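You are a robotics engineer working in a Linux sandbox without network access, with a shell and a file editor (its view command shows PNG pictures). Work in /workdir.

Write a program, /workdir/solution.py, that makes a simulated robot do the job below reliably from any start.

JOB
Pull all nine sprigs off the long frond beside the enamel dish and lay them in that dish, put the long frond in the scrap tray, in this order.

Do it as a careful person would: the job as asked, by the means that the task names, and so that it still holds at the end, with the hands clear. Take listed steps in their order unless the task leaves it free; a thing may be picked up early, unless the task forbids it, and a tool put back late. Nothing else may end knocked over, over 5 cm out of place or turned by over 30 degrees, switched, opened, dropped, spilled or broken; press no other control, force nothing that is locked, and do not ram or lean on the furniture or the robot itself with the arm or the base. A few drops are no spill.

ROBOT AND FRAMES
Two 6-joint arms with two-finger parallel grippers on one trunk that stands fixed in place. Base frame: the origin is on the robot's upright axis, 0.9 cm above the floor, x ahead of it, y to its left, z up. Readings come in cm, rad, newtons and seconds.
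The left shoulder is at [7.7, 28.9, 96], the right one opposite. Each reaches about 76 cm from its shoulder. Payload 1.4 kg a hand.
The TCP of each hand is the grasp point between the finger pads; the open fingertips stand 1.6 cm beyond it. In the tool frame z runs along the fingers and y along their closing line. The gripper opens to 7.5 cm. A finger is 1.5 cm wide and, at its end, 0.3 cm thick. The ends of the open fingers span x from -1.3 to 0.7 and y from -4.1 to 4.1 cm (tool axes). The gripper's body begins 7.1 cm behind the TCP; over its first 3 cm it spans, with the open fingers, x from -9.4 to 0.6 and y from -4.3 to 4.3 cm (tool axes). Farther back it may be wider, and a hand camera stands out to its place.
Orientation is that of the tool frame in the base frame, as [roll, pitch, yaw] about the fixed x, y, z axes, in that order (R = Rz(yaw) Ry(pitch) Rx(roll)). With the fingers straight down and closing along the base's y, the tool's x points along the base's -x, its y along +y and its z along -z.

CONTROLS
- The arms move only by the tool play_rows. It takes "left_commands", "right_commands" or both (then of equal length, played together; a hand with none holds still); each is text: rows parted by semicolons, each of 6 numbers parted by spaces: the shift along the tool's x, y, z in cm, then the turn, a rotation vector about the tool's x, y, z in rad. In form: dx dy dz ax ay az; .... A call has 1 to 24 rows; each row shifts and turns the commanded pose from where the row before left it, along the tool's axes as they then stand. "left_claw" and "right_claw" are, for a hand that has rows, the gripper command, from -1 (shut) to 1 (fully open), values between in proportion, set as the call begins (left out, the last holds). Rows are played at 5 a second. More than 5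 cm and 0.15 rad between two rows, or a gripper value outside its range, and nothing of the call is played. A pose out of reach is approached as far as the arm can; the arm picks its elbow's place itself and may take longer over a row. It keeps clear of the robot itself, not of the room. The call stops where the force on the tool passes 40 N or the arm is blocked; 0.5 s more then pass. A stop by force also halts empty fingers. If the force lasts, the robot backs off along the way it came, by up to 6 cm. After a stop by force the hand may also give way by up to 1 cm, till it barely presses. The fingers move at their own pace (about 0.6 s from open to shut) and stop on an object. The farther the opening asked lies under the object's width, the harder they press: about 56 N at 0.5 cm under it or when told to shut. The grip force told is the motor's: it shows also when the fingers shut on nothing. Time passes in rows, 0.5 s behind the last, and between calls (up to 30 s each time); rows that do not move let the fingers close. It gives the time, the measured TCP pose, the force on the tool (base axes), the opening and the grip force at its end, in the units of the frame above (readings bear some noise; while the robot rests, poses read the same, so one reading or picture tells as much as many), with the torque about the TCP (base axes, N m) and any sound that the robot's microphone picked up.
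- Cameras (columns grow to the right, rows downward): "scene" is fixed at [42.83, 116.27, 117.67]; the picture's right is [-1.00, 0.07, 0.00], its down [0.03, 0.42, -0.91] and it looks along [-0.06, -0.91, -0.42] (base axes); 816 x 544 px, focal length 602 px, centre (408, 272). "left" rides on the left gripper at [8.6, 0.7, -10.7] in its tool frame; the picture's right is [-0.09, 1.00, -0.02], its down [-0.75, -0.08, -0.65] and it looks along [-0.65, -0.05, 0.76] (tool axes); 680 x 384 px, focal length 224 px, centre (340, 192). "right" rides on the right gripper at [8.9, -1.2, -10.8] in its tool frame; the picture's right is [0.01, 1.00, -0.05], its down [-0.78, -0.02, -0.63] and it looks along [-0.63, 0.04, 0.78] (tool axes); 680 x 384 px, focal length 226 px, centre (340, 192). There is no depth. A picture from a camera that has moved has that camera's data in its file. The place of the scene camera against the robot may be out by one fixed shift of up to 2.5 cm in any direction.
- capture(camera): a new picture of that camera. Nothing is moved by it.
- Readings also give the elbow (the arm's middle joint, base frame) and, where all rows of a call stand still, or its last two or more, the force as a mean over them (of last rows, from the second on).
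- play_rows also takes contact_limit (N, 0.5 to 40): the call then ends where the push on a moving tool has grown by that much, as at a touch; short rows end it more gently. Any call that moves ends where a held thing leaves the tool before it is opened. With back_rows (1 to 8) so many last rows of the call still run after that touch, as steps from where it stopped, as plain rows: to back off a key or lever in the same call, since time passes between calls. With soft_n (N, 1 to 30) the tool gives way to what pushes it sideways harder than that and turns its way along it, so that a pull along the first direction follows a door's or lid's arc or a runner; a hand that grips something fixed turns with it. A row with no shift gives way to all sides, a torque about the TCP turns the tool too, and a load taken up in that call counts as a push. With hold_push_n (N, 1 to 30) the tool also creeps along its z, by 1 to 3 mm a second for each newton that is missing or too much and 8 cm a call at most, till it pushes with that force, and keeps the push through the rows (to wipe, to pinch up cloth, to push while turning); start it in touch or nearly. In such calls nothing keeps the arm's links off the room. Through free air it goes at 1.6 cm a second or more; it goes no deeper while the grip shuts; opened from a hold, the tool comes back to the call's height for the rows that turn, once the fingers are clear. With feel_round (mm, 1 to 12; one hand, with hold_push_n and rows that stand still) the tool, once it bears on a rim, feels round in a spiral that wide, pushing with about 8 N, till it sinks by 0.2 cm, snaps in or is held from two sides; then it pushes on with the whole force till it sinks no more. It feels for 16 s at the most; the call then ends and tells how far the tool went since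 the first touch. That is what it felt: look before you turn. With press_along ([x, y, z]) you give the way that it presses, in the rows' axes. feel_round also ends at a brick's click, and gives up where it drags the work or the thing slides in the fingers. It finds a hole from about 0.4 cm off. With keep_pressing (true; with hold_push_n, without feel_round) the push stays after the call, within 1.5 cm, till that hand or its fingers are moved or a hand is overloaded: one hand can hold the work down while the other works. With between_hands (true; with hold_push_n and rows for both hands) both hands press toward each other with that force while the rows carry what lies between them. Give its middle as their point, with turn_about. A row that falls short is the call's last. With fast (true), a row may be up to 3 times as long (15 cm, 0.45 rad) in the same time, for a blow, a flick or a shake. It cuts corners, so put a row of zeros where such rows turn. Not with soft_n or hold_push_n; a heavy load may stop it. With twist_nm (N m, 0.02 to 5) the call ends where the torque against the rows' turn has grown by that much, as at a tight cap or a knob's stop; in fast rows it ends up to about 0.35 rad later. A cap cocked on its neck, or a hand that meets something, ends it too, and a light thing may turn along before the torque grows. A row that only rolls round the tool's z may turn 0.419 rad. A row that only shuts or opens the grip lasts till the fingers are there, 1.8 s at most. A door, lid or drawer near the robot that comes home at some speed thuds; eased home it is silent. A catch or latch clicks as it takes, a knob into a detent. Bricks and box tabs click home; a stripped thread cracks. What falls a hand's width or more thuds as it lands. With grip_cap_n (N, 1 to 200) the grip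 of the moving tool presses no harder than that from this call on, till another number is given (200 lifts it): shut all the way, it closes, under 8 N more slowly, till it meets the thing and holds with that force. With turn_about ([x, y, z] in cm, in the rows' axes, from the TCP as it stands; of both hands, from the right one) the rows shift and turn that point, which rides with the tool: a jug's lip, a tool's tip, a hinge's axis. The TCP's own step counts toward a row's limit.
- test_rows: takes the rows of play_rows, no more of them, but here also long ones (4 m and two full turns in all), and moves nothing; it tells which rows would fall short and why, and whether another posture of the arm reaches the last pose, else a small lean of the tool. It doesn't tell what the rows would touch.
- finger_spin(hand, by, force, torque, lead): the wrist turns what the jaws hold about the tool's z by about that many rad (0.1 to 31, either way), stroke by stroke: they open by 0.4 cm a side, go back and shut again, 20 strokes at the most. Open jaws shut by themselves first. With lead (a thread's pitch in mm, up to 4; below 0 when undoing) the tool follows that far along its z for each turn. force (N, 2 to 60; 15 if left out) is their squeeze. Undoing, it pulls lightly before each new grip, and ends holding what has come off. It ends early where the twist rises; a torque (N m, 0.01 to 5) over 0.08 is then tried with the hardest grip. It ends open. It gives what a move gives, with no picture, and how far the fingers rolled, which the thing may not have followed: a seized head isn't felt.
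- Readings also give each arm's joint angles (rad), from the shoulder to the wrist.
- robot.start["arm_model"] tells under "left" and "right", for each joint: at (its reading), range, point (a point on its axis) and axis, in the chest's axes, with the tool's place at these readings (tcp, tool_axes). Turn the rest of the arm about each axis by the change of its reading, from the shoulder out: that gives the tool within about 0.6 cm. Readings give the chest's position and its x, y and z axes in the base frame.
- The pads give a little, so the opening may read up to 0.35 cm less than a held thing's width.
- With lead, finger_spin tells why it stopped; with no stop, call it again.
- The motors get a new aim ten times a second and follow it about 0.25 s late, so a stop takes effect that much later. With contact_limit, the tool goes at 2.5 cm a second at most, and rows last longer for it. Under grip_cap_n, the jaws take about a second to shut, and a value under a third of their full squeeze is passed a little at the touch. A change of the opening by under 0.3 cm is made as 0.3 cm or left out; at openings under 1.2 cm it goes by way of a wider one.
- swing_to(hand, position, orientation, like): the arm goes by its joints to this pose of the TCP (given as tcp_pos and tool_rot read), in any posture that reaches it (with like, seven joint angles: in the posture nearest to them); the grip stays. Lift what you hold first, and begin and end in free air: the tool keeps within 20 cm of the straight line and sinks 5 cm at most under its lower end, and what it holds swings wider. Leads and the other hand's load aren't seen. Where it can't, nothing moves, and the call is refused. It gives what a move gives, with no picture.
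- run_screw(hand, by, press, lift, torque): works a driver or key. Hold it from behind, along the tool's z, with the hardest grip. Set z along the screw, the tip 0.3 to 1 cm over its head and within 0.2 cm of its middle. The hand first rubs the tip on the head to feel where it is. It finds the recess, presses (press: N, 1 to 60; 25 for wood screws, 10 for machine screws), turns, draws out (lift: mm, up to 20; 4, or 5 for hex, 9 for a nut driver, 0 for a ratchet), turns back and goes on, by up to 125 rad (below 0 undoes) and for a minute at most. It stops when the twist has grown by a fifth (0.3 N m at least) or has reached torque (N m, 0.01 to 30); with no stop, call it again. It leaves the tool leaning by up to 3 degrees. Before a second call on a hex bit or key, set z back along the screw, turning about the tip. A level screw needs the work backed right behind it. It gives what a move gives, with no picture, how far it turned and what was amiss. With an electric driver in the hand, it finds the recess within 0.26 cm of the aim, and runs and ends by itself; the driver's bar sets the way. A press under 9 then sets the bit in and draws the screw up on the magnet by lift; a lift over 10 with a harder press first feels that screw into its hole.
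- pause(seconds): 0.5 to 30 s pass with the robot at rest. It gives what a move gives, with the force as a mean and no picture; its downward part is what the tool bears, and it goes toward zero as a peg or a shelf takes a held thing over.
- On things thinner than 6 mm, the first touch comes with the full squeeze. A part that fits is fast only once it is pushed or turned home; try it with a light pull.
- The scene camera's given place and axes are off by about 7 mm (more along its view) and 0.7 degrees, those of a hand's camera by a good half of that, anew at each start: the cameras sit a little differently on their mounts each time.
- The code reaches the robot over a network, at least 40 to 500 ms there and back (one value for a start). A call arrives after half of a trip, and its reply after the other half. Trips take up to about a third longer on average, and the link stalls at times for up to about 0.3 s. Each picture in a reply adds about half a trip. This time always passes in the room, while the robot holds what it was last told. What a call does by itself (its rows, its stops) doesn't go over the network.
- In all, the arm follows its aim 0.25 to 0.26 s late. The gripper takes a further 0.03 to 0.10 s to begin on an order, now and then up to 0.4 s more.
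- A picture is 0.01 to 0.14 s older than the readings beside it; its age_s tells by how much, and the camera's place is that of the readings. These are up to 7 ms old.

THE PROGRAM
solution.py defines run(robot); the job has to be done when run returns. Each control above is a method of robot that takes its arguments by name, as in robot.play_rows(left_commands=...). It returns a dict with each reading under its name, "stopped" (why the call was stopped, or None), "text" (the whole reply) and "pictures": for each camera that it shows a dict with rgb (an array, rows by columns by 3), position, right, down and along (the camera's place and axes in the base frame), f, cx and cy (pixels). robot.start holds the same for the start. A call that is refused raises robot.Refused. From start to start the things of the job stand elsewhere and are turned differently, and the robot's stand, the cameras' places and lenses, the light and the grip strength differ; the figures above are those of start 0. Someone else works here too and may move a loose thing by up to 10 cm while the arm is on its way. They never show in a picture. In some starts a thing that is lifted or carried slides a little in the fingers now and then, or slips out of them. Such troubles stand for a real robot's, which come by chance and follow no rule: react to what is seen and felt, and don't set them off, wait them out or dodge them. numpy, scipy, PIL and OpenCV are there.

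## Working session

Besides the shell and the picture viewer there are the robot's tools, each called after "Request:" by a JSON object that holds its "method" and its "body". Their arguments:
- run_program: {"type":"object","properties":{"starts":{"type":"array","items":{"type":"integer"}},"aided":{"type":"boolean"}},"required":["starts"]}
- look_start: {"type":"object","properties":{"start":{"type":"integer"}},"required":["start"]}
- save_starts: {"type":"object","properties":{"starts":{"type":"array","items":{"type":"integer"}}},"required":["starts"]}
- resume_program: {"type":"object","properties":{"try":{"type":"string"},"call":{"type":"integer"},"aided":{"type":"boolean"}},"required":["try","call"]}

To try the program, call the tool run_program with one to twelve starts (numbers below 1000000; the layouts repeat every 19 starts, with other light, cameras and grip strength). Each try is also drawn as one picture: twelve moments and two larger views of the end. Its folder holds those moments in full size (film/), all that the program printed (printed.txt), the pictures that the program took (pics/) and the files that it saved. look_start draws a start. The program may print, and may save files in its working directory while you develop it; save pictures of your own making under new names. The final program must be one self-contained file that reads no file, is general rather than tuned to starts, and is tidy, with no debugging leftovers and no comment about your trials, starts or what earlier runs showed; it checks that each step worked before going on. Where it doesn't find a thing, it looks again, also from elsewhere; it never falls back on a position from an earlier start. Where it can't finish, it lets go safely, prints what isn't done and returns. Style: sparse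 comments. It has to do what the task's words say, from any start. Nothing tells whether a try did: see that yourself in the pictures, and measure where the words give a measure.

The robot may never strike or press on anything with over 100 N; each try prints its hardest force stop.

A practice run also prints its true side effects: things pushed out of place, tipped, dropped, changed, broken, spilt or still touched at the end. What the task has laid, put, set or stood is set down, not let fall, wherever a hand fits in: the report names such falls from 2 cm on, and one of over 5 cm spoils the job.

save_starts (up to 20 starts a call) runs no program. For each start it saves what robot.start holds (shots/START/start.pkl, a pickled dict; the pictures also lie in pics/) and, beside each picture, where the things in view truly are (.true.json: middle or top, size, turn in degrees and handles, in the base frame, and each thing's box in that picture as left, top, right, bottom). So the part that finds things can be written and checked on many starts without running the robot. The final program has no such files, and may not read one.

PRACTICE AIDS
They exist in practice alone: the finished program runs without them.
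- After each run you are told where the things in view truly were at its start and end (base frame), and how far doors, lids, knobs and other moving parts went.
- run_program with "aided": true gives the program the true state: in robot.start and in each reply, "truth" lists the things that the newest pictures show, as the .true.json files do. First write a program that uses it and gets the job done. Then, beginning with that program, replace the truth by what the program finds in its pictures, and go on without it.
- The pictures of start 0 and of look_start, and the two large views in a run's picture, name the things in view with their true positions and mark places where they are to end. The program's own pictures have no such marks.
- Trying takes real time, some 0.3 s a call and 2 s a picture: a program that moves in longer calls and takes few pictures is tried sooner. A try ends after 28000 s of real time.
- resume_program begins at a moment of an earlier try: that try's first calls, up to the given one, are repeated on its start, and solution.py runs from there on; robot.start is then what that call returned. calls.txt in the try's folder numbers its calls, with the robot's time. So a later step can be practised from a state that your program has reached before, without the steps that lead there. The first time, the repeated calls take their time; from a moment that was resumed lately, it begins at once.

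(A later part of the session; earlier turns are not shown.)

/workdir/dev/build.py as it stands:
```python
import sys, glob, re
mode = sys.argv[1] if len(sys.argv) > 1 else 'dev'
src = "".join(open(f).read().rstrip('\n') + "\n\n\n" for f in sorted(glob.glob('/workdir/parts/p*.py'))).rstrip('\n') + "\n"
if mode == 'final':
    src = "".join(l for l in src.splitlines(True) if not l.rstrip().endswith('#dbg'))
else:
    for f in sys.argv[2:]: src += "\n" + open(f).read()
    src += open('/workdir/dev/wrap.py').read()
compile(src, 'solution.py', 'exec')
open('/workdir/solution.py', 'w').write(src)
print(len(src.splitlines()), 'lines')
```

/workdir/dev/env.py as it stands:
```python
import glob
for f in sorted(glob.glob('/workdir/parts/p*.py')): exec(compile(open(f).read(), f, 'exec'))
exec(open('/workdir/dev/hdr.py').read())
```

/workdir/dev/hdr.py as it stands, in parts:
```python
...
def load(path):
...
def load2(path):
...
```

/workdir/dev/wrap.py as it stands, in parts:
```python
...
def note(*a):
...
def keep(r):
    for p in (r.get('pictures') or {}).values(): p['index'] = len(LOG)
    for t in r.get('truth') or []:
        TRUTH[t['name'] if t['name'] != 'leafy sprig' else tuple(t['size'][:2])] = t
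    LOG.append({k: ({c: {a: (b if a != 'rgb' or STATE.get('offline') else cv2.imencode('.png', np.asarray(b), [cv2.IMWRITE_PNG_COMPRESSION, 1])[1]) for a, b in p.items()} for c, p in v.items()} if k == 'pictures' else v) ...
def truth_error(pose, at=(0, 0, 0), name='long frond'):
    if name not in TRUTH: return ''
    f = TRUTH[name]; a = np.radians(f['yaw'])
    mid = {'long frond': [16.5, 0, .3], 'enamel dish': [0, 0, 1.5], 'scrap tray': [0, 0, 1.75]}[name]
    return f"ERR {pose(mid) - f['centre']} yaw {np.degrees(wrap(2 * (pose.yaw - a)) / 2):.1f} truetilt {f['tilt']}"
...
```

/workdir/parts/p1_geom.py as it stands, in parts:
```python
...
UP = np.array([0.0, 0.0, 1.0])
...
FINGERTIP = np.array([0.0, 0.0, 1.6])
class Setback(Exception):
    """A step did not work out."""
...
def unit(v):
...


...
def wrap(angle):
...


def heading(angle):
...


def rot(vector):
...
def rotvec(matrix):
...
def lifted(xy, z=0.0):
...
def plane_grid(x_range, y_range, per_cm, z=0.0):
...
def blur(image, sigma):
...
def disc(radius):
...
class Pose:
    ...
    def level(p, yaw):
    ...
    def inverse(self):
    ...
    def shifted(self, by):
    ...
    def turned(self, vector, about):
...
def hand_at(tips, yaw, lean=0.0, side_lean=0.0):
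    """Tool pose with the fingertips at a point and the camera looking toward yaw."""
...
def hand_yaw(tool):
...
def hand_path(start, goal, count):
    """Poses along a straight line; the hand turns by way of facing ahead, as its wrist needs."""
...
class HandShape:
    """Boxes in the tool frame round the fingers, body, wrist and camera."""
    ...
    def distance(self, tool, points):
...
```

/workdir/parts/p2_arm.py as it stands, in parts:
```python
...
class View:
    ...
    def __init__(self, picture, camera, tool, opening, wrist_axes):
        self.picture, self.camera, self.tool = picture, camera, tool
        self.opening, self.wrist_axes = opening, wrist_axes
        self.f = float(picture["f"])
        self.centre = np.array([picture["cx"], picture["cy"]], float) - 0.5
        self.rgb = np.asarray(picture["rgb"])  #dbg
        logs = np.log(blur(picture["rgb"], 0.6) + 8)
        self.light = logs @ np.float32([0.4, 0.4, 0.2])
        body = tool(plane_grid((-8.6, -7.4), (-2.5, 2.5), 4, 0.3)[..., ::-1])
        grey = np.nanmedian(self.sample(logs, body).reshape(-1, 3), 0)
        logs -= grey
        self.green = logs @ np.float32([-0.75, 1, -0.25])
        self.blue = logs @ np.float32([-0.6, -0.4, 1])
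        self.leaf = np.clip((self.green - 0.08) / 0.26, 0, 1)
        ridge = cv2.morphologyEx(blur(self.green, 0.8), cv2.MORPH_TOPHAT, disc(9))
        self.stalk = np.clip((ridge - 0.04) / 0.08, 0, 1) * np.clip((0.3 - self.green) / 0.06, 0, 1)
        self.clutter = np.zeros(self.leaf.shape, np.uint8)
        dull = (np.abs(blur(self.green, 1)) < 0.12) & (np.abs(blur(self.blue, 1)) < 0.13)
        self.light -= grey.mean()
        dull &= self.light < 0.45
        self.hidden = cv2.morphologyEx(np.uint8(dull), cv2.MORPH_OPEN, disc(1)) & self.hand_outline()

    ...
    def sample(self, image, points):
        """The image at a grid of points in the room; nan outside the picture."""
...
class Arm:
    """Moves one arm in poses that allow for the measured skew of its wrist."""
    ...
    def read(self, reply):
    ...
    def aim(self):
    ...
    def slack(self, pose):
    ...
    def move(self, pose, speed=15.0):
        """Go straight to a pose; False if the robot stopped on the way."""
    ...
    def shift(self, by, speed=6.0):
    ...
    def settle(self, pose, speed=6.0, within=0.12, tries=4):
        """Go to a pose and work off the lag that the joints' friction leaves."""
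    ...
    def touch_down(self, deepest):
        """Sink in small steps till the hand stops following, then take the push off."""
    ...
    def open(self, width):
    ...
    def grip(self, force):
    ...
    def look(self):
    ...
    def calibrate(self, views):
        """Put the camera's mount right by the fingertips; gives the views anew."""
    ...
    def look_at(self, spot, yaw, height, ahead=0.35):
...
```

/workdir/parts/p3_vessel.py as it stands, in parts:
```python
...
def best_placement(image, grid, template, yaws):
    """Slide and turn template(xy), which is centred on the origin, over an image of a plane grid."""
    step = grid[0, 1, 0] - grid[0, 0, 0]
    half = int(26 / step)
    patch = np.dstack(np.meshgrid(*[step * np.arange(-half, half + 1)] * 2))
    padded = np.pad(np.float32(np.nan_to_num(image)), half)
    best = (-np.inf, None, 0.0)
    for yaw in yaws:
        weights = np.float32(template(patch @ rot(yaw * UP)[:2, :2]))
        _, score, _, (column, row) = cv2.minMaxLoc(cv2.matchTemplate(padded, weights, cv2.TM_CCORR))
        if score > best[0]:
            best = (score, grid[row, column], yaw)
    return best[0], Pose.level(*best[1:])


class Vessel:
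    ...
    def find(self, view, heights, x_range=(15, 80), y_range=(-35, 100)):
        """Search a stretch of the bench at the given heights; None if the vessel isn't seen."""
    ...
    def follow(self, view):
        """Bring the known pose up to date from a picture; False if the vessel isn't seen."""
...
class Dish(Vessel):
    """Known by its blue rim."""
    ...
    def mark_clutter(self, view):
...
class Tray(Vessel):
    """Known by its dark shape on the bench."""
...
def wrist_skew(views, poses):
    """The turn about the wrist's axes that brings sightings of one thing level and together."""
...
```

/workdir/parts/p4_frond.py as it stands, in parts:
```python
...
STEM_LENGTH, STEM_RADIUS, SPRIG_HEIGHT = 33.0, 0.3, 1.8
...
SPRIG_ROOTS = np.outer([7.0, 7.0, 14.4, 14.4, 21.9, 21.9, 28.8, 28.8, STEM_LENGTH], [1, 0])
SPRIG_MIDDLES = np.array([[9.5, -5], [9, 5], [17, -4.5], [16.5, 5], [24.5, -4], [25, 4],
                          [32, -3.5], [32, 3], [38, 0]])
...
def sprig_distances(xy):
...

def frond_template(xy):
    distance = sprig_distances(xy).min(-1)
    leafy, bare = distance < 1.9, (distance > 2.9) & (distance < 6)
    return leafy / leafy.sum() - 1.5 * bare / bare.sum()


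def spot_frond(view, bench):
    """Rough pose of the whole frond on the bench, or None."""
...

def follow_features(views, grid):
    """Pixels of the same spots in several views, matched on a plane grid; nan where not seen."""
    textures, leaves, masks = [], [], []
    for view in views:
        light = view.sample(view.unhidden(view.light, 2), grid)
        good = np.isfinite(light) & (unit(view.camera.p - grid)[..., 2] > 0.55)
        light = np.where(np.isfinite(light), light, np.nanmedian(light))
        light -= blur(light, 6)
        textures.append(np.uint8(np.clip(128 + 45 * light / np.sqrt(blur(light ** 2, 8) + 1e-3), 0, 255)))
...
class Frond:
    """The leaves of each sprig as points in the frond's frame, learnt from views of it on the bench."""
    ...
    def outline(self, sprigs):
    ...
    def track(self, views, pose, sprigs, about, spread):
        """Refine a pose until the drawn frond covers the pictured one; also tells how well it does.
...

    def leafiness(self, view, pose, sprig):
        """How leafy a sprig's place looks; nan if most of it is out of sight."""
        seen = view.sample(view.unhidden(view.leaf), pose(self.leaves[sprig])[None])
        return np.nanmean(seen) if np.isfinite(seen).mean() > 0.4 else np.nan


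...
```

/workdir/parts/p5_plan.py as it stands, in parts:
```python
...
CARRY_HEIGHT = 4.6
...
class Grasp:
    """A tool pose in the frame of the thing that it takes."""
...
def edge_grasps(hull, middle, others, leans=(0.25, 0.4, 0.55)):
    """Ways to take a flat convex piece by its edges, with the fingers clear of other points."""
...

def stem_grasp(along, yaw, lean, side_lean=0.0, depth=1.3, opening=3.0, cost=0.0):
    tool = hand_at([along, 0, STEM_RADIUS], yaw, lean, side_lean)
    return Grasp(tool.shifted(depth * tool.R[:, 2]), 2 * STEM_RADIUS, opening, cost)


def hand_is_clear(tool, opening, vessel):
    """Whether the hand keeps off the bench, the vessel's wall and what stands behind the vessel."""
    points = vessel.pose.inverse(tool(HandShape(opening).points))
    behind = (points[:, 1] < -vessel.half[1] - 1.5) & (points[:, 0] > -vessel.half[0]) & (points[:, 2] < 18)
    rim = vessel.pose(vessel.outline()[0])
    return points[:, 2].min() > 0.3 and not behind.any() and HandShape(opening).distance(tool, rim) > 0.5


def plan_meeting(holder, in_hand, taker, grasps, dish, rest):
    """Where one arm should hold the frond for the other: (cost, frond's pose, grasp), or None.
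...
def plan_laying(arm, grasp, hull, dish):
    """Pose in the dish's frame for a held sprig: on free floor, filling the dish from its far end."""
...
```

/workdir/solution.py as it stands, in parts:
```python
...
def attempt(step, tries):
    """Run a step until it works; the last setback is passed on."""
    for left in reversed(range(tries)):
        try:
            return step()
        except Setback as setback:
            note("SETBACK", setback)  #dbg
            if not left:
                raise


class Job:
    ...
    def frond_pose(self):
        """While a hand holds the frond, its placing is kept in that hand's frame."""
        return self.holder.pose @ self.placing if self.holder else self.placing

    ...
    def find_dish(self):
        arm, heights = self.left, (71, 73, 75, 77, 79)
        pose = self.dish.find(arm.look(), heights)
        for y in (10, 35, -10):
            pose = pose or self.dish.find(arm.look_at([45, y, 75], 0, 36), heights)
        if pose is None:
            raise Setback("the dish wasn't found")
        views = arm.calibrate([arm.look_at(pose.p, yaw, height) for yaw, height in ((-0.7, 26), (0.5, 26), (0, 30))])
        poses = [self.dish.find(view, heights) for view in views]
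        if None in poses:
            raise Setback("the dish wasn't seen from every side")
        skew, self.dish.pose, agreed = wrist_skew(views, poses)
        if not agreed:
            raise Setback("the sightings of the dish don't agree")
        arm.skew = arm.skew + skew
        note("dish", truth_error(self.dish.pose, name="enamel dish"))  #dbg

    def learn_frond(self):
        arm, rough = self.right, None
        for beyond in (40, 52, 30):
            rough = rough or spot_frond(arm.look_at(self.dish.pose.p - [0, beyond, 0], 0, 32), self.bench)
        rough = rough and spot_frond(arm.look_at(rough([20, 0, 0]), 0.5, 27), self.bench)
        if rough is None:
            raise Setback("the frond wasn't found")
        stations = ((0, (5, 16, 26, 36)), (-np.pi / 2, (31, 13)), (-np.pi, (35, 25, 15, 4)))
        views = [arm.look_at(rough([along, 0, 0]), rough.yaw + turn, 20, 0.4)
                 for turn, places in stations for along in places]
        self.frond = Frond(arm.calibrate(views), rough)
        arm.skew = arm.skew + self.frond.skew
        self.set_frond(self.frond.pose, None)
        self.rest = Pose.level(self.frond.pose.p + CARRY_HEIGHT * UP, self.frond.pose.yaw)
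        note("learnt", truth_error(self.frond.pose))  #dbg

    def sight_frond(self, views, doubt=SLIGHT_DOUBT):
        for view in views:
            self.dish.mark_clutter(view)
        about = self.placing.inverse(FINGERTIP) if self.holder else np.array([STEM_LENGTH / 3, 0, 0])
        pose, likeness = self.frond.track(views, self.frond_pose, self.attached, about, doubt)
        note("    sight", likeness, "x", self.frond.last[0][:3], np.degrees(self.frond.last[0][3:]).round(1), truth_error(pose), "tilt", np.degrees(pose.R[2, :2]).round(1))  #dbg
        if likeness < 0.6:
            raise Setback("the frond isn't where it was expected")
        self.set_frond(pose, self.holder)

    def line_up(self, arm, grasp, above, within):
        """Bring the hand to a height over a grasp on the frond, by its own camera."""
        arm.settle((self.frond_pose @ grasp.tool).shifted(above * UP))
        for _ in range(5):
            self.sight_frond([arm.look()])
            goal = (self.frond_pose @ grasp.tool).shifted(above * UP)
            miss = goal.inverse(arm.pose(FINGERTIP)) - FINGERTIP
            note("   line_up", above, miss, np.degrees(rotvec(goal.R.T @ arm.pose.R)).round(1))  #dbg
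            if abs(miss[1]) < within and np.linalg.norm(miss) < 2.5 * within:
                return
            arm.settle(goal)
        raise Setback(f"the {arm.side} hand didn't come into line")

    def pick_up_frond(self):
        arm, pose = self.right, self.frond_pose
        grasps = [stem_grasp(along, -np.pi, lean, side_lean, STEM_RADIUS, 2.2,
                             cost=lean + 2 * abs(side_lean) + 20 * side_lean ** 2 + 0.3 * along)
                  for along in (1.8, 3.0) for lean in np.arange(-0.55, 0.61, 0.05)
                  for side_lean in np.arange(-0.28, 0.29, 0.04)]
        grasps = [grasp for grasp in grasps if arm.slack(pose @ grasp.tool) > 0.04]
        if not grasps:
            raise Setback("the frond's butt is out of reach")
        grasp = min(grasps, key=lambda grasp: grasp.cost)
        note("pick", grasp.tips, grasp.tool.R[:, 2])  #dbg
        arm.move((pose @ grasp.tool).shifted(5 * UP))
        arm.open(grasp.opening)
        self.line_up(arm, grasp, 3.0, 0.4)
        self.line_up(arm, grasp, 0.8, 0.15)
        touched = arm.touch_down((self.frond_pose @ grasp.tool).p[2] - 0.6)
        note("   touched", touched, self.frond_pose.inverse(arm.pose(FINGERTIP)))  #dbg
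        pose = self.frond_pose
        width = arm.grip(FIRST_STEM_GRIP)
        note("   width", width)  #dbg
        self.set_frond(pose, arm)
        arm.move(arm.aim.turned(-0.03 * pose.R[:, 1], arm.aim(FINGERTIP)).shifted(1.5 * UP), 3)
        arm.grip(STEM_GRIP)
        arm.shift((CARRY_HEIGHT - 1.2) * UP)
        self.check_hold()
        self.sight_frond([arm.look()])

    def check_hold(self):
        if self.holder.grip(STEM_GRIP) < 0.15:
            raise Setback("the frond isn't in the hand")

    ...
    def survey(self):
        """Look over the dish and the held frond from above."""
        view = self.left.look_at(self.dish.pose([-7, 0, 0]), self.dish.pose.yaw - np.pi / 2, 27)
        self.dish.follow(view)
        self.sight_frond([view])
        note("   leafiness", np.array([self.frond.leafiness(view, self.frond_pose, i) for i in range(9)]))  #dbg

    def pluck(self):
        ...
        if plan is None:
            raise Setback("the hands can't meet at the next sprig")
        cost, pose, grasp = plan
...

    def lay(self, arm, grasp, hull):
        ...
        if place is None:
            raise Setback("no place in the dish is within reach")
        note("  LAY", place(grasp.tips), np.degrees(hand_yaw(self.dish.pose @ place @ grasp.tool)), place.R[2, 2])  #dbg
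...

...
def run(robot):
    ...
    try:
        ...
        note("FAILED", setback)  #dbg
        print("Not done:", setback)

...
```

```bash
cd /workdir && python3 - <<'E'
s=open('parts/p4_frond.py').read()
a=s.index("def frond_template"); b=s.index("def follow_features")
s=s[:a]+'''def spot_frond(view, height, sprigs):
    """Rough pose of a frond with the given sprigs that lies at about that height, or None."""
    middle = np.array([20.0, 0, SPRIG_HEIGHT / 3])

    def contrast(inner, outer):
        return inner / max(inner.sum(), 1) - 1.5 * outer / max(outer.sum(), 1)

    def template(xy):
        xy = xy + middle[:2]
        sprig = sprig_distances(xy)[..., sprigs].min(-1, initial=99)
        stem = np.hypot(xy[..., 0] - np.clip(xy[..., 0], 0, STEM_LENGTH), xy[..., 1])
        return np.dstack([contrast(sprig < 1.9, (sprig > 2.9) & (sprig < 6)), contrast(stem < 0.6, (stem > 1) & (stem < 2))])

    x, y = view.camera.p[:2]
    grid = plane_grid((x - 25, x + 40), (y - 45, y + 45), 2.5, height + middle[2])
    evidence = view.sample(blur(np.dstack([view.leaf, view.stalk]), 1), grid)
    score, pose = best_placement(evidence, grid, template, np.radians(np.arange(-180, 180, 3)))
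    note("   spot", score, pose.p, np.degrees(pose.yaw))  #dbg
    return pose @ Pose(-middle) if score > (0.35 if sprigs else 0.13) else None


'''+s[b:]
open('parts/p4_frond.py','w').write(s)

s=open('parts/p3_vessel.py').read()
s=s.replace("padded = np.pad(np.float32(np.nan_to_num(image)), half)","padded = cv2.copyMakeBorder(np.float32(np.nan_to_num(image)), *[half] * 4, cv2.BORDER_CONSTANT)")
open('parts/p3_vessel.py','w').write(s)

s=open('parts/p2_arm.py').read()
s=s.replace("* np.clip((0.3 - self.green) / 0.06, 0, 1)","* (cv2.dilate(self.green, disc(2)) < 0.29)")
open('parts/p2_arm.py','w').write(s)

s=open('parts/p5_plan.py').read()
a=s.index("def stem_grasp"); b=s.index("def hand_is_clear")
s=s[:a]+'''def stem_grasp(along, yaw, lean, side_lean, below, cost):
    """A grasp across the stem whose lowest finger corner comes that far below the stem."""
    tool = hand_at([along, 0, STEM_RADIUS], yaw, lean, side_lean)
    lowest = tool([[x, 0, FINGERTIP[2]] for x in (-1.3, 0.7)])[:, 2].min()
    down = unit(np.cross([1, 0, 0], tool.R[:, 1]))
    return Grasp(tool.shifted(-(lowest + below) * down / down[2]), 2 * STEM_RADIUS, 2.4, cost)


'''+s[b:]
s+='''

def plan_scrapping(arm, tool, tray):
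    """Pose in the tray's frame for a stem that is held by that tool pose, or None."""
    middle = np.array([STEM_LENGTH / 2, 0, STEM_RADIUS])
    rolls = sorted(np.arange(-0.6, 0.61, 0.1), key=abs)
    for roll, aside, yaw in itertools.product(rolls, (0, 1.5), (0, np.pi)):
        R = rot(yaw * UP) @ rot([roll, 0, 0])
        pose = Pose([0, aside, tray.floor + 1.2] - R @ middle, R)
        hand = tray.pose @ pose @ tool
        if arm.slack(hand) > 0.12 and hand_is_clear(hand, 1.5, tray):
            return pose
    return None
'''
open('parts/p5_plan.py','w').write(s)
E
cat > parts/p6_job.py <<'E'
# ---------------------------------------------------------------- the job

SPRIG_GRIP, FIRST_STEM_GRIP, STEM_GRIP = 5, 7, 45
# How far the frond may be from its expected pose: along, across, up; roll, pitch, yaw.
SLIGHT_DOUBT = (0.8, 0.8, 0.5, 0.05, 0.03, 0.04)
WIDE_DOUBT = (2.0, 2.0, 2.0, 0.15, 0.1, 0.1)


class Job:
    def __init__(self, robot):
        self.left, self.right = Arm(robot, "left"), Arm(robot, "right")
        self.dish, self.tray = Dish(), Tray()
        self.frond = self.rest = None
        self.holder = self.placing = None
        self.attached = list(range(len(SPRIG_ROOTS)))
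        self.scrapped = False

    @property
    def bench(self):
        return self.dish.pose.p[2]

    @property
    def frond_pose(self):
        """While a hand holds the frond, its placing is kept in that hand's frame."""
        return self.holder.pose @ self.placing if self.holder else self.placing

    def set_frond(self, pose, holder):
        self.holder, self.placing = holder, holder.pose.inverse @ pose if holder else pose

    def attempt(self, step, tries):
        """Run a step until it works; the last setback is passed on."""
        for remaining in reversed(range(tries)):
            try:
                return step()
            except Setback as setback:
                note("SETBACK", setback)  #dbg
                self.back_off()
                if not remaining:
                    raise

    def back_off(self):
        for arm in (self.left, self.right):
            if arm is not self.holder and self.dish.pose and arm.pose.p[2] < self.bench + 12:
                arm.shift((self.bench + 14 - arm.pose.p[2]) * UP)

    # ---- finding things

    def find_dish(self):
        arm, heights = self.left, (71, 73, 75, 77, 79)
        pose = self.dish.find(arm.look(), heights)
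        for y in (10, 35, -10):
            pose = pose or self.dish.find(arm.look_at([45, y, 75], 0, 36), heights)
        if pose is None:
            raise Setback("the dish wasn't found")
        views = arm.calibrate([arm.look_at(pose.p, yaw, height) for yaw, height in ((-0.7, 26), (0, 30), (0.5, 26))])
        poses = [self.dish.find(view, heights) for view in views]
        if None in poses:
            raise Setback("the dish wasn't seen from every side")
        skew, self.dish.pose, agreed = wrist_skew(views, poses)
        if not agreed:
            raise Setback("the sightings of the dish don't agree")
        arm.skew = arm.skew + skew
        note("dish", truth_error(self.dish.pose, name="enamel dish"))  #dbg

    def find_tray(self):
        for beyond in (41, 52, 30):
            self.tray.pose = self.tray.find(self.left.look_at(self.dish.pose.p + [0, beyond, 0], 0, 33), [self.bench])
            if self.tray.pose and self.tray.follow(self.left.look_at(self.tray.pose.p, self.tray.pose.yaw - np.pi / 2, 30)):
                note("tray", truth_error(self.tray.pose, name="scrap tray"))  #dbg
                return
        raise Setback("the scrap tray wasn't found")

    def learn_frond(self):
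        arm, rough = self.right, None
        for beyond in (40, 52, 30):
            view = None if rough else arm.look_at(self.dish.pose.p - [0, beyond, 0], 0, 32)
            rough = rough or spot_frond(view, self.bench, self.attached)
        rough = rough and spot_frond(arm.look_at(rough([18, 0, 0]), rough.yaw - 1.0, 28), self.bench, self.attached)
        if rough is None:
            raise Setback("the frond wasn't found")
        stations = ((0, (5, 16, 26, 36)), (-np.pi / 2, (31, 13)), (-np.pi, (35, 25, 15, 4)))
        views = [arm.look_at(rough([along, 0, 0]), rough.yaw + turn, 20, 0.4)
                 for turn, places in stations for along in places]
        self.frond = Frond(arm.calibrate(views), rough)
        arm.skew = arm.skew + self.frond.skew
        self.set_frond(self.frond.pose, None)
        self.rest = Pose.level(self.frond.pose.p + CARRY_HEIGHT * UP, self.frond.pose.yaw)
        note("learnt", truth_error(self.frond.pose))  #dbg

    def sight_frond(self, views, doubt=SLIGHT_DOUBT):
        doubt = np.array(doubt)
        if not self.attached:
            doubt[[3] if len(views) > 1 else [2, 3, 4]] *= 0.05
        for view in views:
            self.dish.mark_clutter(view)
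        about = self.placing.inverse(FINGERTIP) if self.holder else np.array([STEM_LENGTH / 3, 0, 0])
        pose, likeness = self.frond.track(views, self.frond_pose, self.attached, about, doubt)
        note("    sight", likeness, "x", self.frond.last[0][:3], np.degrees(self.frond.last[0][3:]).round(1), truth_error(pose), "tilt", np.degrees(pose.R[2, :2]).round(1))  #dbg
        if likeness < 0.6:
            raise Setback("the frond isn't where it was expected")
        self.set_frond(pose, self.holder)

    def range_stem(self, arm, doubt):
        """A bare stem shows its height only in two pictures, taken side by side."""
        over, across = arm.aim, unit(np.cross(UP, self.frond_pose.R[:, 0]))
        arm.move(over.shifted(7 * across * np.sign(across @ (arm.chain.base - over.p))))
        beside = arm.look()
        arm.move(over)
        self.sight_frond([beside, arm.look()], doubt)

    def survey(self):
        """Look over the dish and the held frond from above."""
        view = self.left.look_at(self.dish.pose([-12, 0, 0]), self.dish.pose.yaw - 1.9, 30, 0.42)
        self.dish.follow(view)
        self.sight_frond([view])
        note("   leafiness", np.array([self.frond.leafiness(view, self.frond_pose, i) for i in range(9)]))  #dbg

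    # ---- handling the frond

    def line_up(self, arm, grasp, above, within):
        """Bring the hand to a height over a grasp on the frond, by its own camera."""
        arm.settle((self.frond_pose @ grasp.tool).shifted(above * UP))
        for _ in range(5):
            self.sight_frond([arm.look()])
            goal = (self.frond_pose @ grasp.tool).shifted(above * UP)
            miss = goal.inverse(arm.pose(FINGERTIP)) - FINGERTIP
            note("   line_up", above, miss, np.degrees(rotvec(goal.R.T @ arm.pose.R)).round(1))  #dbg
            if abs(miss[1]) < within and np.linalg.norm(miss) < 2.5 * within:
                return
            arm.settle(goal)
        raise Setback(f"the {arm.side} hand didn't come into line")

    def pick_up_frond(self):
        arm, pose = self.right, self.frond_pose
        grasps = [stem_grasp(along, -np.pi, lean, side_lean, 0, lean + 2 * abs(side_lean) + 20 * side_lean ** 2 + 0.3 * along)
                  for along in (2.1, 3.0) for lean in np.arange(-0.55, 0.61, 0.05)
                  for side_lean in np.arange(-0.28, 0.29, 0.04)]
        grasps = [grasp for grasp in grasps if arm.slack(pose @ grasp.tool) > 0.04]
        if not grasps:
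            raise Setback("the frond's butt is out of reach")
        grasp = min(grasps, key=lambda grasp: grasp.cost)
        note("pick", grasp.tips, grasp.tool.R[:, 2])  #dbg
        arm.move((pose @ grasp.tool).shifted(5 * UP))
        arm.open(grasp.opening)
        self.line_up(arm, grasp, 3.0, 0.4)
        self.line_up(arm, grasp, 0.4, 0.15)
        touched = arm.touch_down((self.frond_pose @ grasp.tool).p[2] - 0.6)
        note("   touched", touched, self.frond_pose.inverse(arm.pose(FINGERTIP)) - grasp.tips)  #dbg
        pose = self.frond_pose
        width = arm.grip(FIRST_STEM_GRIP)
        note("   width", width)  #dbg
        self.set_frond(pose, arm)
        arm.move(arm.aim.turned(-0.03 * pose.R[:, 1], arm.aim(FINGERTIP)).shifted(1.5 * UP), 3)
        arm.grip(STEM_GRIP)
        arm.shift((CARRY_HEIGHT - 1.2) * UP)
        self.check_hold()
        self.sight_frond([arm.look()])

    def check_hold(self):
        if self.holder.grip(STEM_GRIP) < 0.15:
            raise Setback("the frond isn't in the hand")

    def carry_frond(self, pose):
        """Level the frond at the new height where it is, then take it there."""
        now = self.frond_pose
        self.holder.settle(Pose.level(lifted(now.p[:2], pose.p[2]), now.yaw) @ self.placing.inverse, within=0.3, tries=2)
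        self.holder.settle(pose @ self.placing.inverse, 9, within=0.25)

    def meet(self, arm, plan):
        _, pose, grasp = plan
        note("MEET", arm.side, self.attached[-1:], "cost", plan[0], grasp.cost, "at", self.dish.pose.inverse(pose(grasp.tips)), np.degrees(pose.yaw), "tips", grasp.tips, np.degrees(hand_yaw(grasp.tool)), grasp.tool.R[2, 2], "w", grasp.width, grasp.opening)  #dbg
        self.carry_frond(pose)
        arm.open(grasp.opening)
        arm.move((self.frond_pose @ grasp.tool).shifted(5 * UP))
        if not self.attached:
            self.range_stem(arm, WIDE_DOUBT)
        self.line_up(arm, grasp, 3.0, 0.25)
        self.line_up(arm, grasp, 0.0, 0.15)

    def hand_over(self, taker, grasps):
        giver = self.holder
        plan = plan_meeting(giver, self.placing, taker, grasps, self.dish, self.rest)
        if plan is None:
            raise Setback("the hands can't meet on the stem")
        self.meet(taker, plan)
        pose = self.frond_pose
        if not 0.15 < taker.grip(FIRST_STEM_GRIP) < 1.0:
            taker.open(3)
            raise Setback(f"the {taker.side} hand missed the stem")
        note("   width", taker.opening)  #dbg
        taker.grip(STEM_GRIP)
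        giver.open(4)
        self.set_frond(pose, taker)
        giver.shift(-4 * giver.pose.R[:, 2])
        giver.shift(8 * unit((giver.pose.p - taker.pose.p) * [1, 1, 0]) + 5 * UP, 12)

    def take_better_hold(self, holds):
        """The left hand holds the stripped end while the right takes the butt anew."""
        bare = self.frond.outline(self.attached)[int(STEM_LENGTH / 0.2):, 0].max() + 4.5
        self.hand_over(self.left, [stem_grasp(bare, -np.pi, lean, side_lean, 0.8, abs(lean - 0.3) + abs(side_lean))
                                   for lean in (0.3, 0.5) for side_lean in (0, 0.25)])
        self.hand_over(self.right, holds)

    # ---- sprigs

    def pluck(self):
        arm, sprig = self.left, self.attached[-1]
        self.check_hold()
        self.survey()
        hull = self.frond.hulls[sprig]
        grasps = edge_grasps(hull, self.frond.leaves[sprig].mean(0)[:2], self.frond.outline(self.attached[:-1]))
        plan = plan_meeting(self.holder, self.placing, arm, grasps, self.dish, self.rest)
        if sprig < 4 and (plan is None or plan[0] - plan[2].cost > 7):
            hold = stem_grasp(1.8, -np.pi, -0.7, 0.15, 0.8, 0)
            better = plan_meeting(self.holder, hold.tool.inverse, arm, grasps, self.dish, self.rest)
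            note("REGRIP?", plan and plan[0], better and better[0])  #dbg
            if better and (plan is None or better[0] < plan[0] - 3):
                return self.take_better_hold([hold])
        if plan is None:
            raise Setback("the hands can't meet at the next sprig")
        self.meet(arm, plan)
        width = arm.grip(SPRIG_GRIP)
        away = self.frond_pose.R @ unit([1, 0.5 * np.sign(SPRIG_MIDDLES[sprig, 1]), 0])
        arm.shift(3 * away, 3)
        arm.shift(3 * UP)
        note("   width", width, arm.opening)  #dbg
        self.attached.remove(sprig)
        if arm.opening > 1:
            self.lay(arm, plan[2], hull)

    def lay(self, arm, grasp, hull):
        place = plan_laying(arm, grasp, hull, self.dish)
        if place is None:
            raise Setback("no place in the dish is within reach")
        note("  LAY", place(grasp.tips), np.degrees(hand_yaw(self.dish.pose @ place @ grasp.tool)), place.R[2, 2])  #dbg
        tool = self.dish.pose @ place @ grasp.tool
        frond = self.placing(self.frond.outline(self.attached))
        for hold in hand_path(self.holder.pose, self.rest @ self.placing.inverse, 12):
            apart = np.linalg.norm((hold(frond) - tool(FINGERTIP))[:, :2], axis=1).min()
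            others = hold(np.vstack([frond, HandShape(1).points]))
            if apart > 7.5 and min(HandShape(grasp.opening).distance(tool.shifted(rise * UP), others) for rise in (0, 4, 8)) > 4:
                break
        self.holder.move(hold, 9)
        arm.move(Pose(lifted(tool.p[:2], arm.aim.p[2]), tool.R), 10)
        arm.settle(tool.shifted(3.2 * UP))
        self.dish.follow(arm.look())
        tool = self.dish.pose @ place @ grasp.tool
        arm.settle(tool.shifted(2.8 * UP))
        arm.settle(tool, tries=2)
        self.dish.contents.append((self.dish.pose.inverse @ arm.pose @ grasp.tool.inverse)(lifted(hull))[:, :2])
        note("   release", arm.pose.p - tool.p, arm.opening)  #dbg
        arm.open(arm.opening + 1.2)
        arm.shift(8 * UP, 8)

    # ---- the stem

    def scrap_stem(self):
        arm = self.left
        if self.holder is not arm:
            grasps = [stem_grasp(along, 0, lean, side_lean, 0.8, 2 * abs(lean) + 2 * abs(side_lean) + 0.2 * along)
                      for along in (19, 22, 25) for lean in (-0.2, 0, 0.2, 0.4) for side_lean in (-0.4, -0.2, 0)]
            self.hand_over(arm, [grasp for grasp in grasps if plan_scrapping(arm, grasp.tool, self.tray)])
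        place = plan_scrapping(arm, self.placing.inverse, self.tray)
        if place is None:
            raise Setback("the scrap tray is out of reach")
        hand = place @ self.placing.inverse
        arm.shift(4 * UP)
        arm.move((self.tray.pose @ hand).shifted(8 * UP - 14 * heading(hand_yaw(self.tray.pose @ hand))), 12)
        ok = self.tray.follow(arm.look())
        note("tray", ok, truth_error(self.tray.pose, name="scrap tray"), "stem", truth_error(self.frond_pose))  #dbg
        self.check_hold()
        tool = self.tray.pose @ hand
        arm.settle(tool.shifted(5 * UP))
        arm.settle(tool.shifted(0.8 * UP), tries=2)
        arm.touch_down(tool.p[2] - 1.0)
        note("stem", truth_error(self.frond_pose))  #dbg
        self.set_frond(self.frond_pose, None)
        arm.open(2.0)
        arm.shift(-10 * arm.pose.R[:, 2], 8)
        view = arm.look_at(self.tray.pose.p, self.tray.pose.yaw - np.pi / 2, 28)
        self.tray.follow(view)
        seen = spot_frond(view, self.bench, [])
        note("in tray", seen and self.tray.pose.inverse(seen([[0, 0, 0], [STEM_LENGTH, 0, 0]])).ravel())  #dbg
        self.scrapped = True

    def work(self):
        self.attempt(self.find_dish, 3)
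        self.attempt(self.find_tray, 2)
        self.attempt(self.learn_frond, 3)
        self.pick_up_frond()
        while self.attached:
            self.attempt(self.pluck, 2)
        self.attempt(self.scrap_stem, 2)


def run(robot):
    job = Job(robot)
    STATE["job"] = job  #dbg
    try:
        job.work()
    except Setback as setback:
        note("FAILED", setback)  #dbg
        print("Not done:", setback)
E
python3 - <<'E'
s=open('/workdir/dev/wrap.py').read()
s=s.replace("        TRUTH[t['name'] if","        if 'top' in t and 'centre' not in t: t = {**t, 'centre': list(np.array(t['top']) + [0, 0, 1.35]), 'tilt': 0}\n        TRUTH[t['name'] if")
open('/workdir/dev/wrap.py','w').write(s)
E
python3 dev/build.py dev
```

```text
1335 lines
```

Request:
{"method": "run_program", "body": {"starts": [7], "aided": true}}

```text
start 7: the program ran to its end; ended at 386 s after 291 calls; force stops 0; side effects: long sprig broken; long frond is still touched; picture: runs/011_start7/film.png
truly, at the start (base frame, cm): enamel dish middle [45.2, 17.3, 77.1], turned 102.0 degrees; leafy sprig middle [51.1, -30.1, 76.5], turned 99.0 degrees; leafy sprig middle [42.4, -32.0, 76.5], turned 99.0 degrees; leafy sprig middle [49.4, -22.8, 76.5], turned 99.0 degrees; leafy sprig middle [41.3, -24.4, 76.5], turned 99.0 degrees; leafy sprig middle [47.9, -15.2, 76.5], turned 99.0 degrees; leafy sprig middle [40.8, -16.1, 76.5], turned 99.0 degrees; leafy sprig middle [46.7, -8.6, 76.5], turned 99.0 degrees; leafy sprig middle [40.2, -9.1, 76.5], turned 99.0 degrees; leafy sprig middle [42.2, -3.7, 76.5], turned 99.0 degrees; long frond middle [45.6, -23.6, 75.9], turned 99.0 degrees; scrap tray top [40.7, 60.4, 76.0], turned 90.0 degrees
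truly, at the end (base frame, cm): enamel dish middle [45.2, 17.4, 77.1], turned 102.0 degrees; leafy sprig middle [50.9, -24.0, 81.3], turned 103.0 degrees; leafy sprig middle [42.3, -26.4, 81.1], turned 103.0 degrees; leafy sprig middle [42.7, 8.7, 76.9], turned 97.0 degrees; leafy sprig middle [48.3, 13.8, 76.9], turned 84.0 degrees; leafy sprig middle [41.3, 14.8, 76.9], turned 91.0 degrees; leafy sprig middle [50.2, 21.7, 76.9], turned 24.0 degrees; leafy sprig middle [43.6, 21.4, 76.9], turned 82.0 degrees; leafy sprig middle [47.2, 27.6, 76.9], turned 163.0 degrees; leafy sprig middle [38.8, 26.8, 76.9], turned 143.0 degrees; long frond middle [45.0, -17.8, 80.6], turned 103.0 degrees; scrap tray top [40.7, 60.4, 76.0], turned 90.0 degrees; large steel basin middle [82.0, -6.3, 83.0], turned 145.0 degrees; steel bowl middle [74.1, 32.3, 82.2], turned 117.0 degrees
Not done: the hands can't meet at the next sprig
```

```bash
cd /workdir; d=$(ls -dt runs/* | head -1); echo $d; grep -v -e line_up -e leafiness -e 'sight 0.[89]' $d/notes.txt | cut -c1-170 | head -100
```

```text
runs/011_start7
[7 7s]    camera shift left [-0.04 -0.27  0.02]
[7 7s]    skew [2.41 0.52 0.41] misses 0.57
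[7 7s] dish ERR [ 0.03 -0.39  0.02] yaw -1.5 truetilt 0
[11 14s] tray ERR [-0.65  0.76 -0.02] yaw -1.1 truetilt 0
[13 17s]    spot 0.79 [ 45.17 -20.42  76.22] 102.0
[15 21s]    spot 0.69 [ 45.07 -19.71  76.22] 102.0
[35 46s]    camera shift right [ 0.11 -0.13 -0.05]
[35 46s]    BA 599 459 [0.88 0.72 1.27] 1.14
[35 46s]    plane [0.44 0.44] -0.15 162 0.22
[35 46s]    stem [-0.55  1.3   0.3 ] 0.19 0.25
[35 46s] learnt ERR [-0.21 -0.2  -0.15] yaw 0.4 truetilt 0
[35 46s] pick [2.1  0.   0.68] [ 0.52  0.   -0.85]
[47 78s]    touched True [ 0.08 -0.03  0.03]
[49 81s]    width 0.5
[57 93s] MEET left [8] cost 1.58 1.35 at [-9.   3.   4.5] 93.37 tips [36.98  0.05 -0.1 ] 165.0 -0.97 w 4.49 6.89
[76 118s]      SHORT left [ 0.07 -1.81  0.16] 0.79
[77 120s]      HEARD left heard: pop
[77 120s]    width 3.66 3.66
[77 120s]   LAY [10.18  4.07  0.6 ] -54.71 1.0
[86 130s]    release [ 0.04  0.02 -0.04] 3.66
[91 136s] MEET left [7] cost 2.87 2.79 at [-9.   4.5  4.5] 87.37 tips [32.84  3.73 -0.1 ] -142.5 -0.97 w 4.23 6.63
[109 159s]      HEARD left heard: pop
[110 160s]    width 3.84 3.84
[110 160s]   LAY [ 9.38 -3.05  0.6 ] 17.7 1.0
[122 173s]    release [ 0.12 -0.08 -0.02] 3.84
[127 179s] MEET left [6] cost 3.01 2.97 at [-9.  -1.5  4.5] 93.37 tips [32.53 -4.56 -0.1 ] -52.5 -0.97 w 3.82 5.98
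[145 203s]      HEARD left heard: pop
[146 204s]    width 2.76 2.76
[146 204s]   LAY [ 4.95 -0.72  0.6 ] 27.73 1.0
[159 217s]    release [-0.02  0.07  0.03] 2.76
[164 223s] MEET left [5] cost 1.55 1.4 at [-9.   4.5  4.5] 87.37 tips [24.62  3.01 -0.1 ] -105.0 -0.97 w 4.67 6.91
[180 243s]      HEARD left heard: pop
[181 245s]    width 3.96 3.96
[181 245s]   LAY [ 2.54 -5.29  0.83] -85.49 1.0
[192 257s]    release [ 0.05 -0.04  0.01] 3.96
[197 264s] MEET left [4] cost 1.95 1.83 at [-9.   0.   4.5] 99.37 tips [25.14 -4.19 -0.1 ] -52.5 -0.97 w 4.51 6.38
[209 282s]      HEARD left heard: pop
[210 283s]    width 3.84 3.84
[210 283s]   LAY [-1.33  3.62  0.6 ] 37.73 1.0
[221 295s]    release [0.05 0.02 0.03] 3.84
[226 301s] MEET left [3] cost 1.72 1.25 at [-10.5   6.    4.5] 93.37 tips [16.94  4.1  -0.1 ] -112.5 -0.97 w 4.67 6.95
[242 324s]      SHORT left [ 0.82 -1.75  0.38] 1.01
[243 325s]      HEARD left heard: pop
[243 325s]    width 3.3 3.3
[243 325s]   LAY [-4.12 -2.47  0.6 ] -32.37 1.0
[253 337s]    release [-0.01  0.03 -0.05] 3.28
[258 342s] MEET left [2] cost 2.86 2.21 at [-10.5   3.    4.5] 111.37 tips [16.73 -3.46 -0.1 ] -75.0 -0.97 w 5.22 6.89
[274 365s]      SHORT left [-0.23 -1.88  0.07] 0.78
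[275 366s]      HEARD left heard: pop
[275 366s]    width 4.16 4.16
[275 366s]   LAY [-8.54  4.92  0.6 ] 35.2 1.0
[283 377s]    release [-0.07 -0.02  0.03] 3.8
[288 383s] REGRIP? None None
[288 383s] SETBACK the hands can't meet at the next sprig
[291 386s] REGRIP? None None
[291 386s] SETBACK the hands can't meet at the next sprig
[291 386s] FAILED the hands can't meet at the next sprig
[291 386s] cpu 58.25
```

```bash
cd /workdir && cat runs/011_start7/printed.txt; grep -rl "long sprig" shots runs/*/printed.txt 2>/dev/null | head -3; python3 - <<'E'
exec(open('/workdir/dev/env.py').read())
L=load2('runs/011_start7')
print({t['name'] for r in L for t in r.get('truth') or []})
print({k for r in L for t in r.get('truth') or [] for k in t})
names=set()
for f in glob.glob('shots/*/**/*.true.json',recursive=True):
    j=json.load(open(f)); j=j['things'] if isinstance(j,dict) else j; names|={t['name'] for t in j}
print(names)
for i,r in enumerate(L):
    x=[l for l in r['text'].split('\n') if not l.startswith(('left','right','chest','t:'))]
    if x and i and r['call'][0]!='capture': print(i,x)
for i in list(range(73,78))+list(range(239,244))+list(range(271,286)):
    r=L[i]
    if r['call'][0]!='capture': print(i,{k:v for k,v in r['call'][1].items() if 'comm' not in k},r.get('left_gripper_width'),r.get('left_gripper_force'),r.get('left_contact_force'),r.get('left_tcp_pos'))
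E
```

```text
Not done: the hands can't meet at the next sprig
{'leafy sprig', 'steel bowl', 'large steel basin', 'enamel dish', 'long frond', 'moringa sprig', 'scrap tray'}
{'centre', 'name', 'size', 'foot_top_z', 'yaw', 'tilt', 'top'}
{'leafy sprig', 'steel bowl', 'enamel dish', 'long frond', 'scrap tray'}
77 ['heard: pop']
109 ['heard: pop']
145 ['heard: pop']
180 ['heard: pop']
209 ['heard: pop']
243 ['heard: pop']
275 ['heard: pop']
74 {'grip_cap_n': 5, 'left_claw': -1} 3.76 9.4 [2.6, -0.3, 0.3] [44.01, 6.83, 81.24]
75 {'grip_cap_n': 5, 'left_claw': -1} 3.66 4.8 [0.6, 0.8, -0.2] [44.02, 6.87, 81.2]
76 {} 3.66 4.5 [-0.7, -3.4, 0.5] [43.85, 8.02, 81.26]
77 {} 3.66 4.9 [0.2, 0.0, -0.1] [43.48, 9.35, 83.5]
239 {'grip_cap_n': 5, 'left_claw': -1} 4.12 3.8 [0.7, -0.5, -0.6] [41.41, 4.93, 81.47]
240 {'grip_cap_n': 5, 'left_claw': -1} 3.22 3.8 [-1.4, 0.0, 0.2] [41.46, 5.07, 81.43]
241 {'grip_cap_n': 5, 'left_claw': -1} 3.3 7.0 [0.8, 0.5, 0.2] [41.46, 5.05, 81.45]
242 {} 3.32 7.2 [2.0, -4.5, -1.1] [40.75, 6.02, 81.78]
243 {} 3.3 6.8 [-1.0, 1.1, -0.8] [39.85, 7.35, 84.14]
271 {'grip_cap_n': 5, 'left_claw': -1} 4.48 2.8 [-0.2, 0.9, 0.0] [44.2, 5.63, 81.62]
272 {'grip_cap_n': 5, 'left_claw': -1} 4.16 5.2 [-0.4, 0.6, 0.6] [44.23, 5.64, 81.63]
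273 {'grip_cap_n': 5, 'left_claw': -1} 4.16 5.7 [0.1, 1.3, 0.2] [44.23, 5.64, 81.63]
274 {} 4.18 7.5 [2.2, -4.7, -0.8] [44.41, 6.82, 81.6]
275 {} 4.16 6.2 [0.7, 0.0, -0.4] [44.36, 8.06, 84.29]
276 {} 4.16 6.5 [-0.1, 0.0, -0.1] [44.37, 8.08, 84.25]
277 {} 4.16 6.6 [0.9, -0.3, 0.7] [41.61, 6.93, 84.43]
278 {} 4.16 6.2 [-0.1, 0.2, 0.5] [41.58, 6.83, 81.48]
279 {} 4.16 6.4 [-0.1, -0.2, 0.5] [41.65, 6.94, 81.21]
281 {} 4.16 6.4 [-0.9, -0.3, -0.3] [41.75, 6.98, 80.67]
282 {} 4.16 6.6 [-0.4, -0.3, 1.0] [41.78, 6.8, 78.47]
283 {} 3.8 9.3 [0.2, -0.1, 0.8] [41.7, 6.96, 77.98]
284 {'left_claw': 0.33333333333333326} 4.96 0.1 [-0.3, -0.9, 0.9] [41.91, 6.79, 77.99]
285 {} 4.96 0.1 [1.6, -1.4, -0.5] [41.59, 7.21, 85.16]
```

View /workdir/runs/011_start7/film.png

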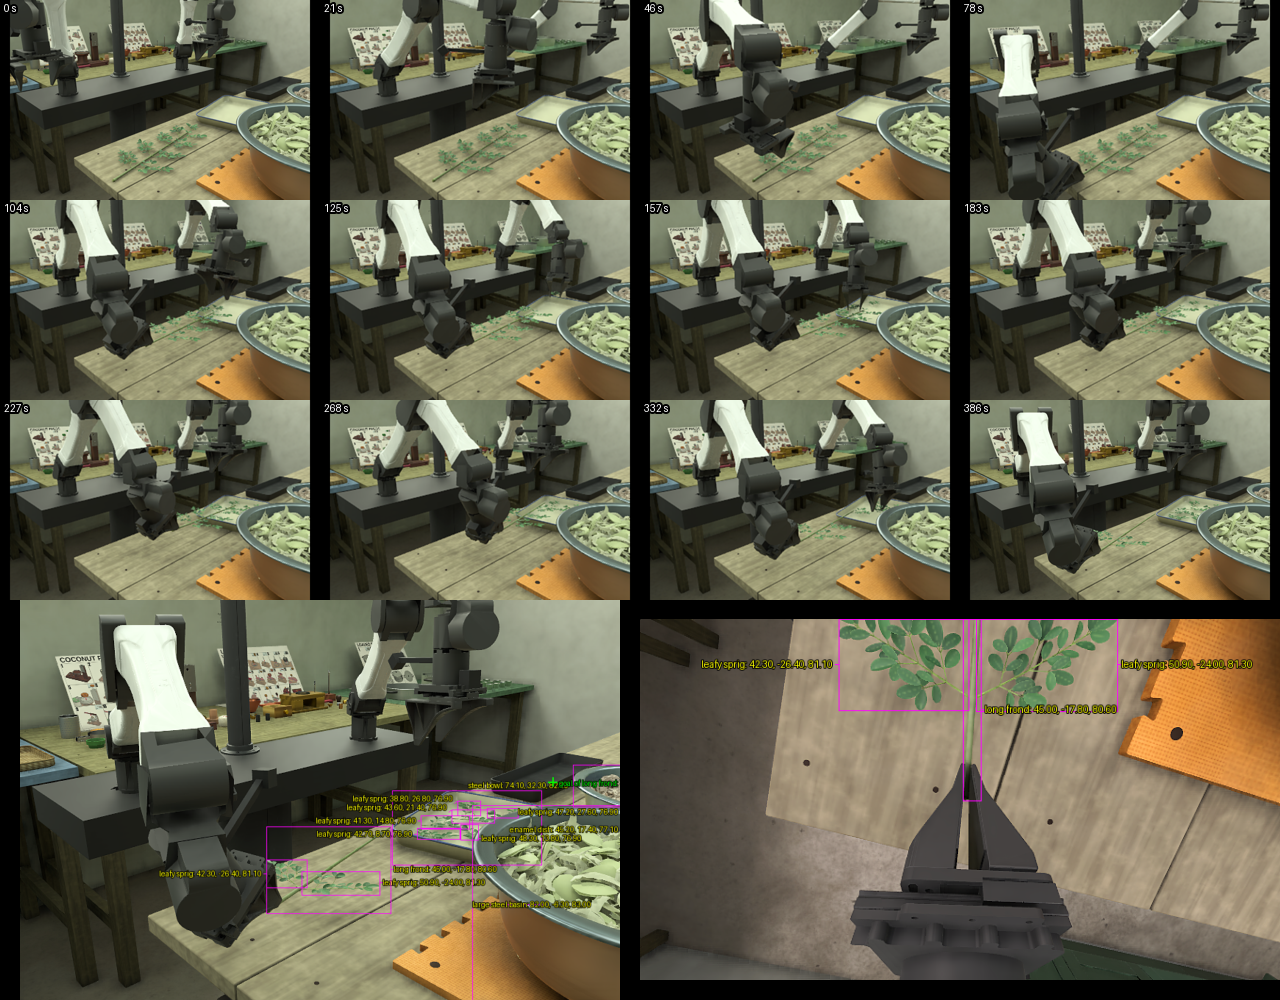

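```bash
cd /workdir && printf 'def run(robot):\n    pass\n' > solution.py
```

```text
(no output)
```

Request:
{"method": "resume_program", "body": {"try": "011_start7", "call": 270}}

```text
start 7: the program ran to its end; ended at 358 s after 0 calls; force stops 0; side effects: long sprig broken; long frond is still touched; picture: runs/012_start7/film.png
truly, at the start (base frame, cm): enamel dish middle [45.2, 17.3, 77.1], turned 102.0 degrees; leafy sprig middle [51.1, -30.1, 76.5], turned 99.0 degrees; leafy sprig middle [42.4, -32.0, 76.5], turned 99.0 degrees; leafy sprig middle [49.4, -22.8, 76.5], turned 99.0 degrees; leafy sprig middle [41.3, -24.4, 76.5], turned 99.0 degrees; leafy sprig middle [47.9, -15.2, 76.5], turned 99.0 degrees; leafy sprig middle [40.8, -16.1, 76.5], turned 99.0 degrees; leafy sprig middle [46.7, -8.6, 76.5], turned 99.0 degrees; leafy sprig middle [40.2, -9.1, 76.5], turned 99.0 degrees; leafy sprig middle [42.2, -3.7, 76.5], turned 99.0 degrees; long frond middle [45.6, -23.6, 75.9], turned 99.0 degrees; scrap tray top [40.7, 60.4, 76.0], turned 90.0 degrees
truly, at the end (base frame, cm): enamel dish middle [45.2, 17.3, 77.1], turned 102.0 degrees; leafy sprig middle [48.1, 0.2, 81.2], turned 113.0 degrees; leafy sprig middle [40.1, -3.6, 81.1], turned 113.0 degrees; leafy sprig middle [44.8, 7.0, 81.0], turned 113.0 degrees; leafy sprig middle [48.3, 13.7, 76.9], turned 84.0 degrees; leafy sprig middle [41.3, 14.8, 76.9], turned 91.0 degrees; leafy sprig middle [43.6, 21.4, 76.9], turned 83.0 degrees; leafy sprig middle [47.2, 27.5, 76.9], turned 163.0 degrees; leafy sprig middle [38.8, 26.8, 76.9], turned 143.0 degrees; long frond middle [41.3, 5.3, 80.4], turned 113.0 degrees; scrap tray top [40.7, 60.4, 76.0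], turned 90.0 degrees; large steel basin middle [82.0, -6.3, 83.0], turned 145.0 degrees; steel bowl middle [74.1, 32.3, 82.2], turned 117.0 degrees
```

```bash
cd /workdir && python3 - <<'E'
exec(open('/workdir/dev/env.py').read())
L=load2('runs/011_start7')
on=False;o=[]
for i,r in enumerate(L[1:],1):
    k=r['call'][1]
    if k.get('left_claw')==-1: on=True
    elif 'left_claw' in k:
        if o: print(' '.join(o))
        on=False;o=[]
    if on and 'left_commands' in k: o.append(f"{i if not o else ''}({r['left_gripper_width']},{r['left_gripper_force']},{np.linalg.norm(r['left_contact_force']):.0f})")
E
```

```text
74(3.76,9.4,3) (3.66,4.8,1) (3.66,4.5,4) (3.66,4.9,0) (3.66,4.8,1) (3.66,4.9,1) (3.66,4.9,0) (3.66,4.4,1) (3.66,5.1,1) (3.66,3.8,1) (3.66,5.1,1)
106(4.28,4.7,2) (3.84,5.8,1) (3.84,6.6,1) (3.84,6.2,2) (3.84,6.4,1) (3.84,6.0,2) (3.84,6.5,1) (3.84,6.5,0) (3.84,6.4,0) (3.84,6.3,0) (3.84,6.0,1) (3.84,6.5,1) (3.84,6.1,1) (3.84,6.5,1) (3.84,6.1,3)
142(2.92,17.6,2) (2.76,7.1,1) (2.76,7.3,1) (2.76,6.1,1) (2.76,6.3,1) (2.76,6.3,1) (2.76,6.6,1) (2.76,5.9,2) (2.76,6.7,2) (2.76,6.3,1) (2.76,6.4,1) (2.76,6.5,2) (2.76,6.6,1) (2.76,6.3,2) (2.76,6.3,1) (2.76,6.0,1)
178(3.96,4.0,1) (3.96,4.4,1) (3.96,3.3,1) (3.96,3.4,1) (3.96,3.5,4) (3.96,3.2,1) (3.96,3.4,2) (3.96,4.0,1) (3.96,3.3,2) (3.96,3.6,1) (3.96,3.5,1) (3.96,3.2,2) (3.96,2.9,2)
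207(3.88,6.3,1) (3.84,3.8,2) (3.84,3.1,1) (3.84,3.5,2) (3.84,3.4,2) (3.84,3.6,2) (3.84,4.0,1) (3.84,3.4,1) (3.84,3.8,1) (3.84,2.9,1) (3.84,3.7,1) (3.84,3.3,1) (3.84,3.6,2)
239(4.12,3.8,1) (3.22,3.8,1) (3.3,7.0,1) (3.32,7.2,5) (3.3,6.8,2) (3.3,7.5,2) (3.3,7.3,1) (3.3,7.0,1) (3.3,6.8,1) (3.3,7.0,1) (3.3,7.6,1) (3.3,7.1,1) (3.28,6.4,2)
271(4.48,2.8,1) (4.16,5.2,1) (4.16,5.7,1) (4.18,7.5,5) (4.16,6.2,1) (4.16,6.6,1) (4.16,6.2,1) (4.16,6.4,1) (4.16,6.4,1) (4.16,6.6,1) (3.8,9.3,1)
```

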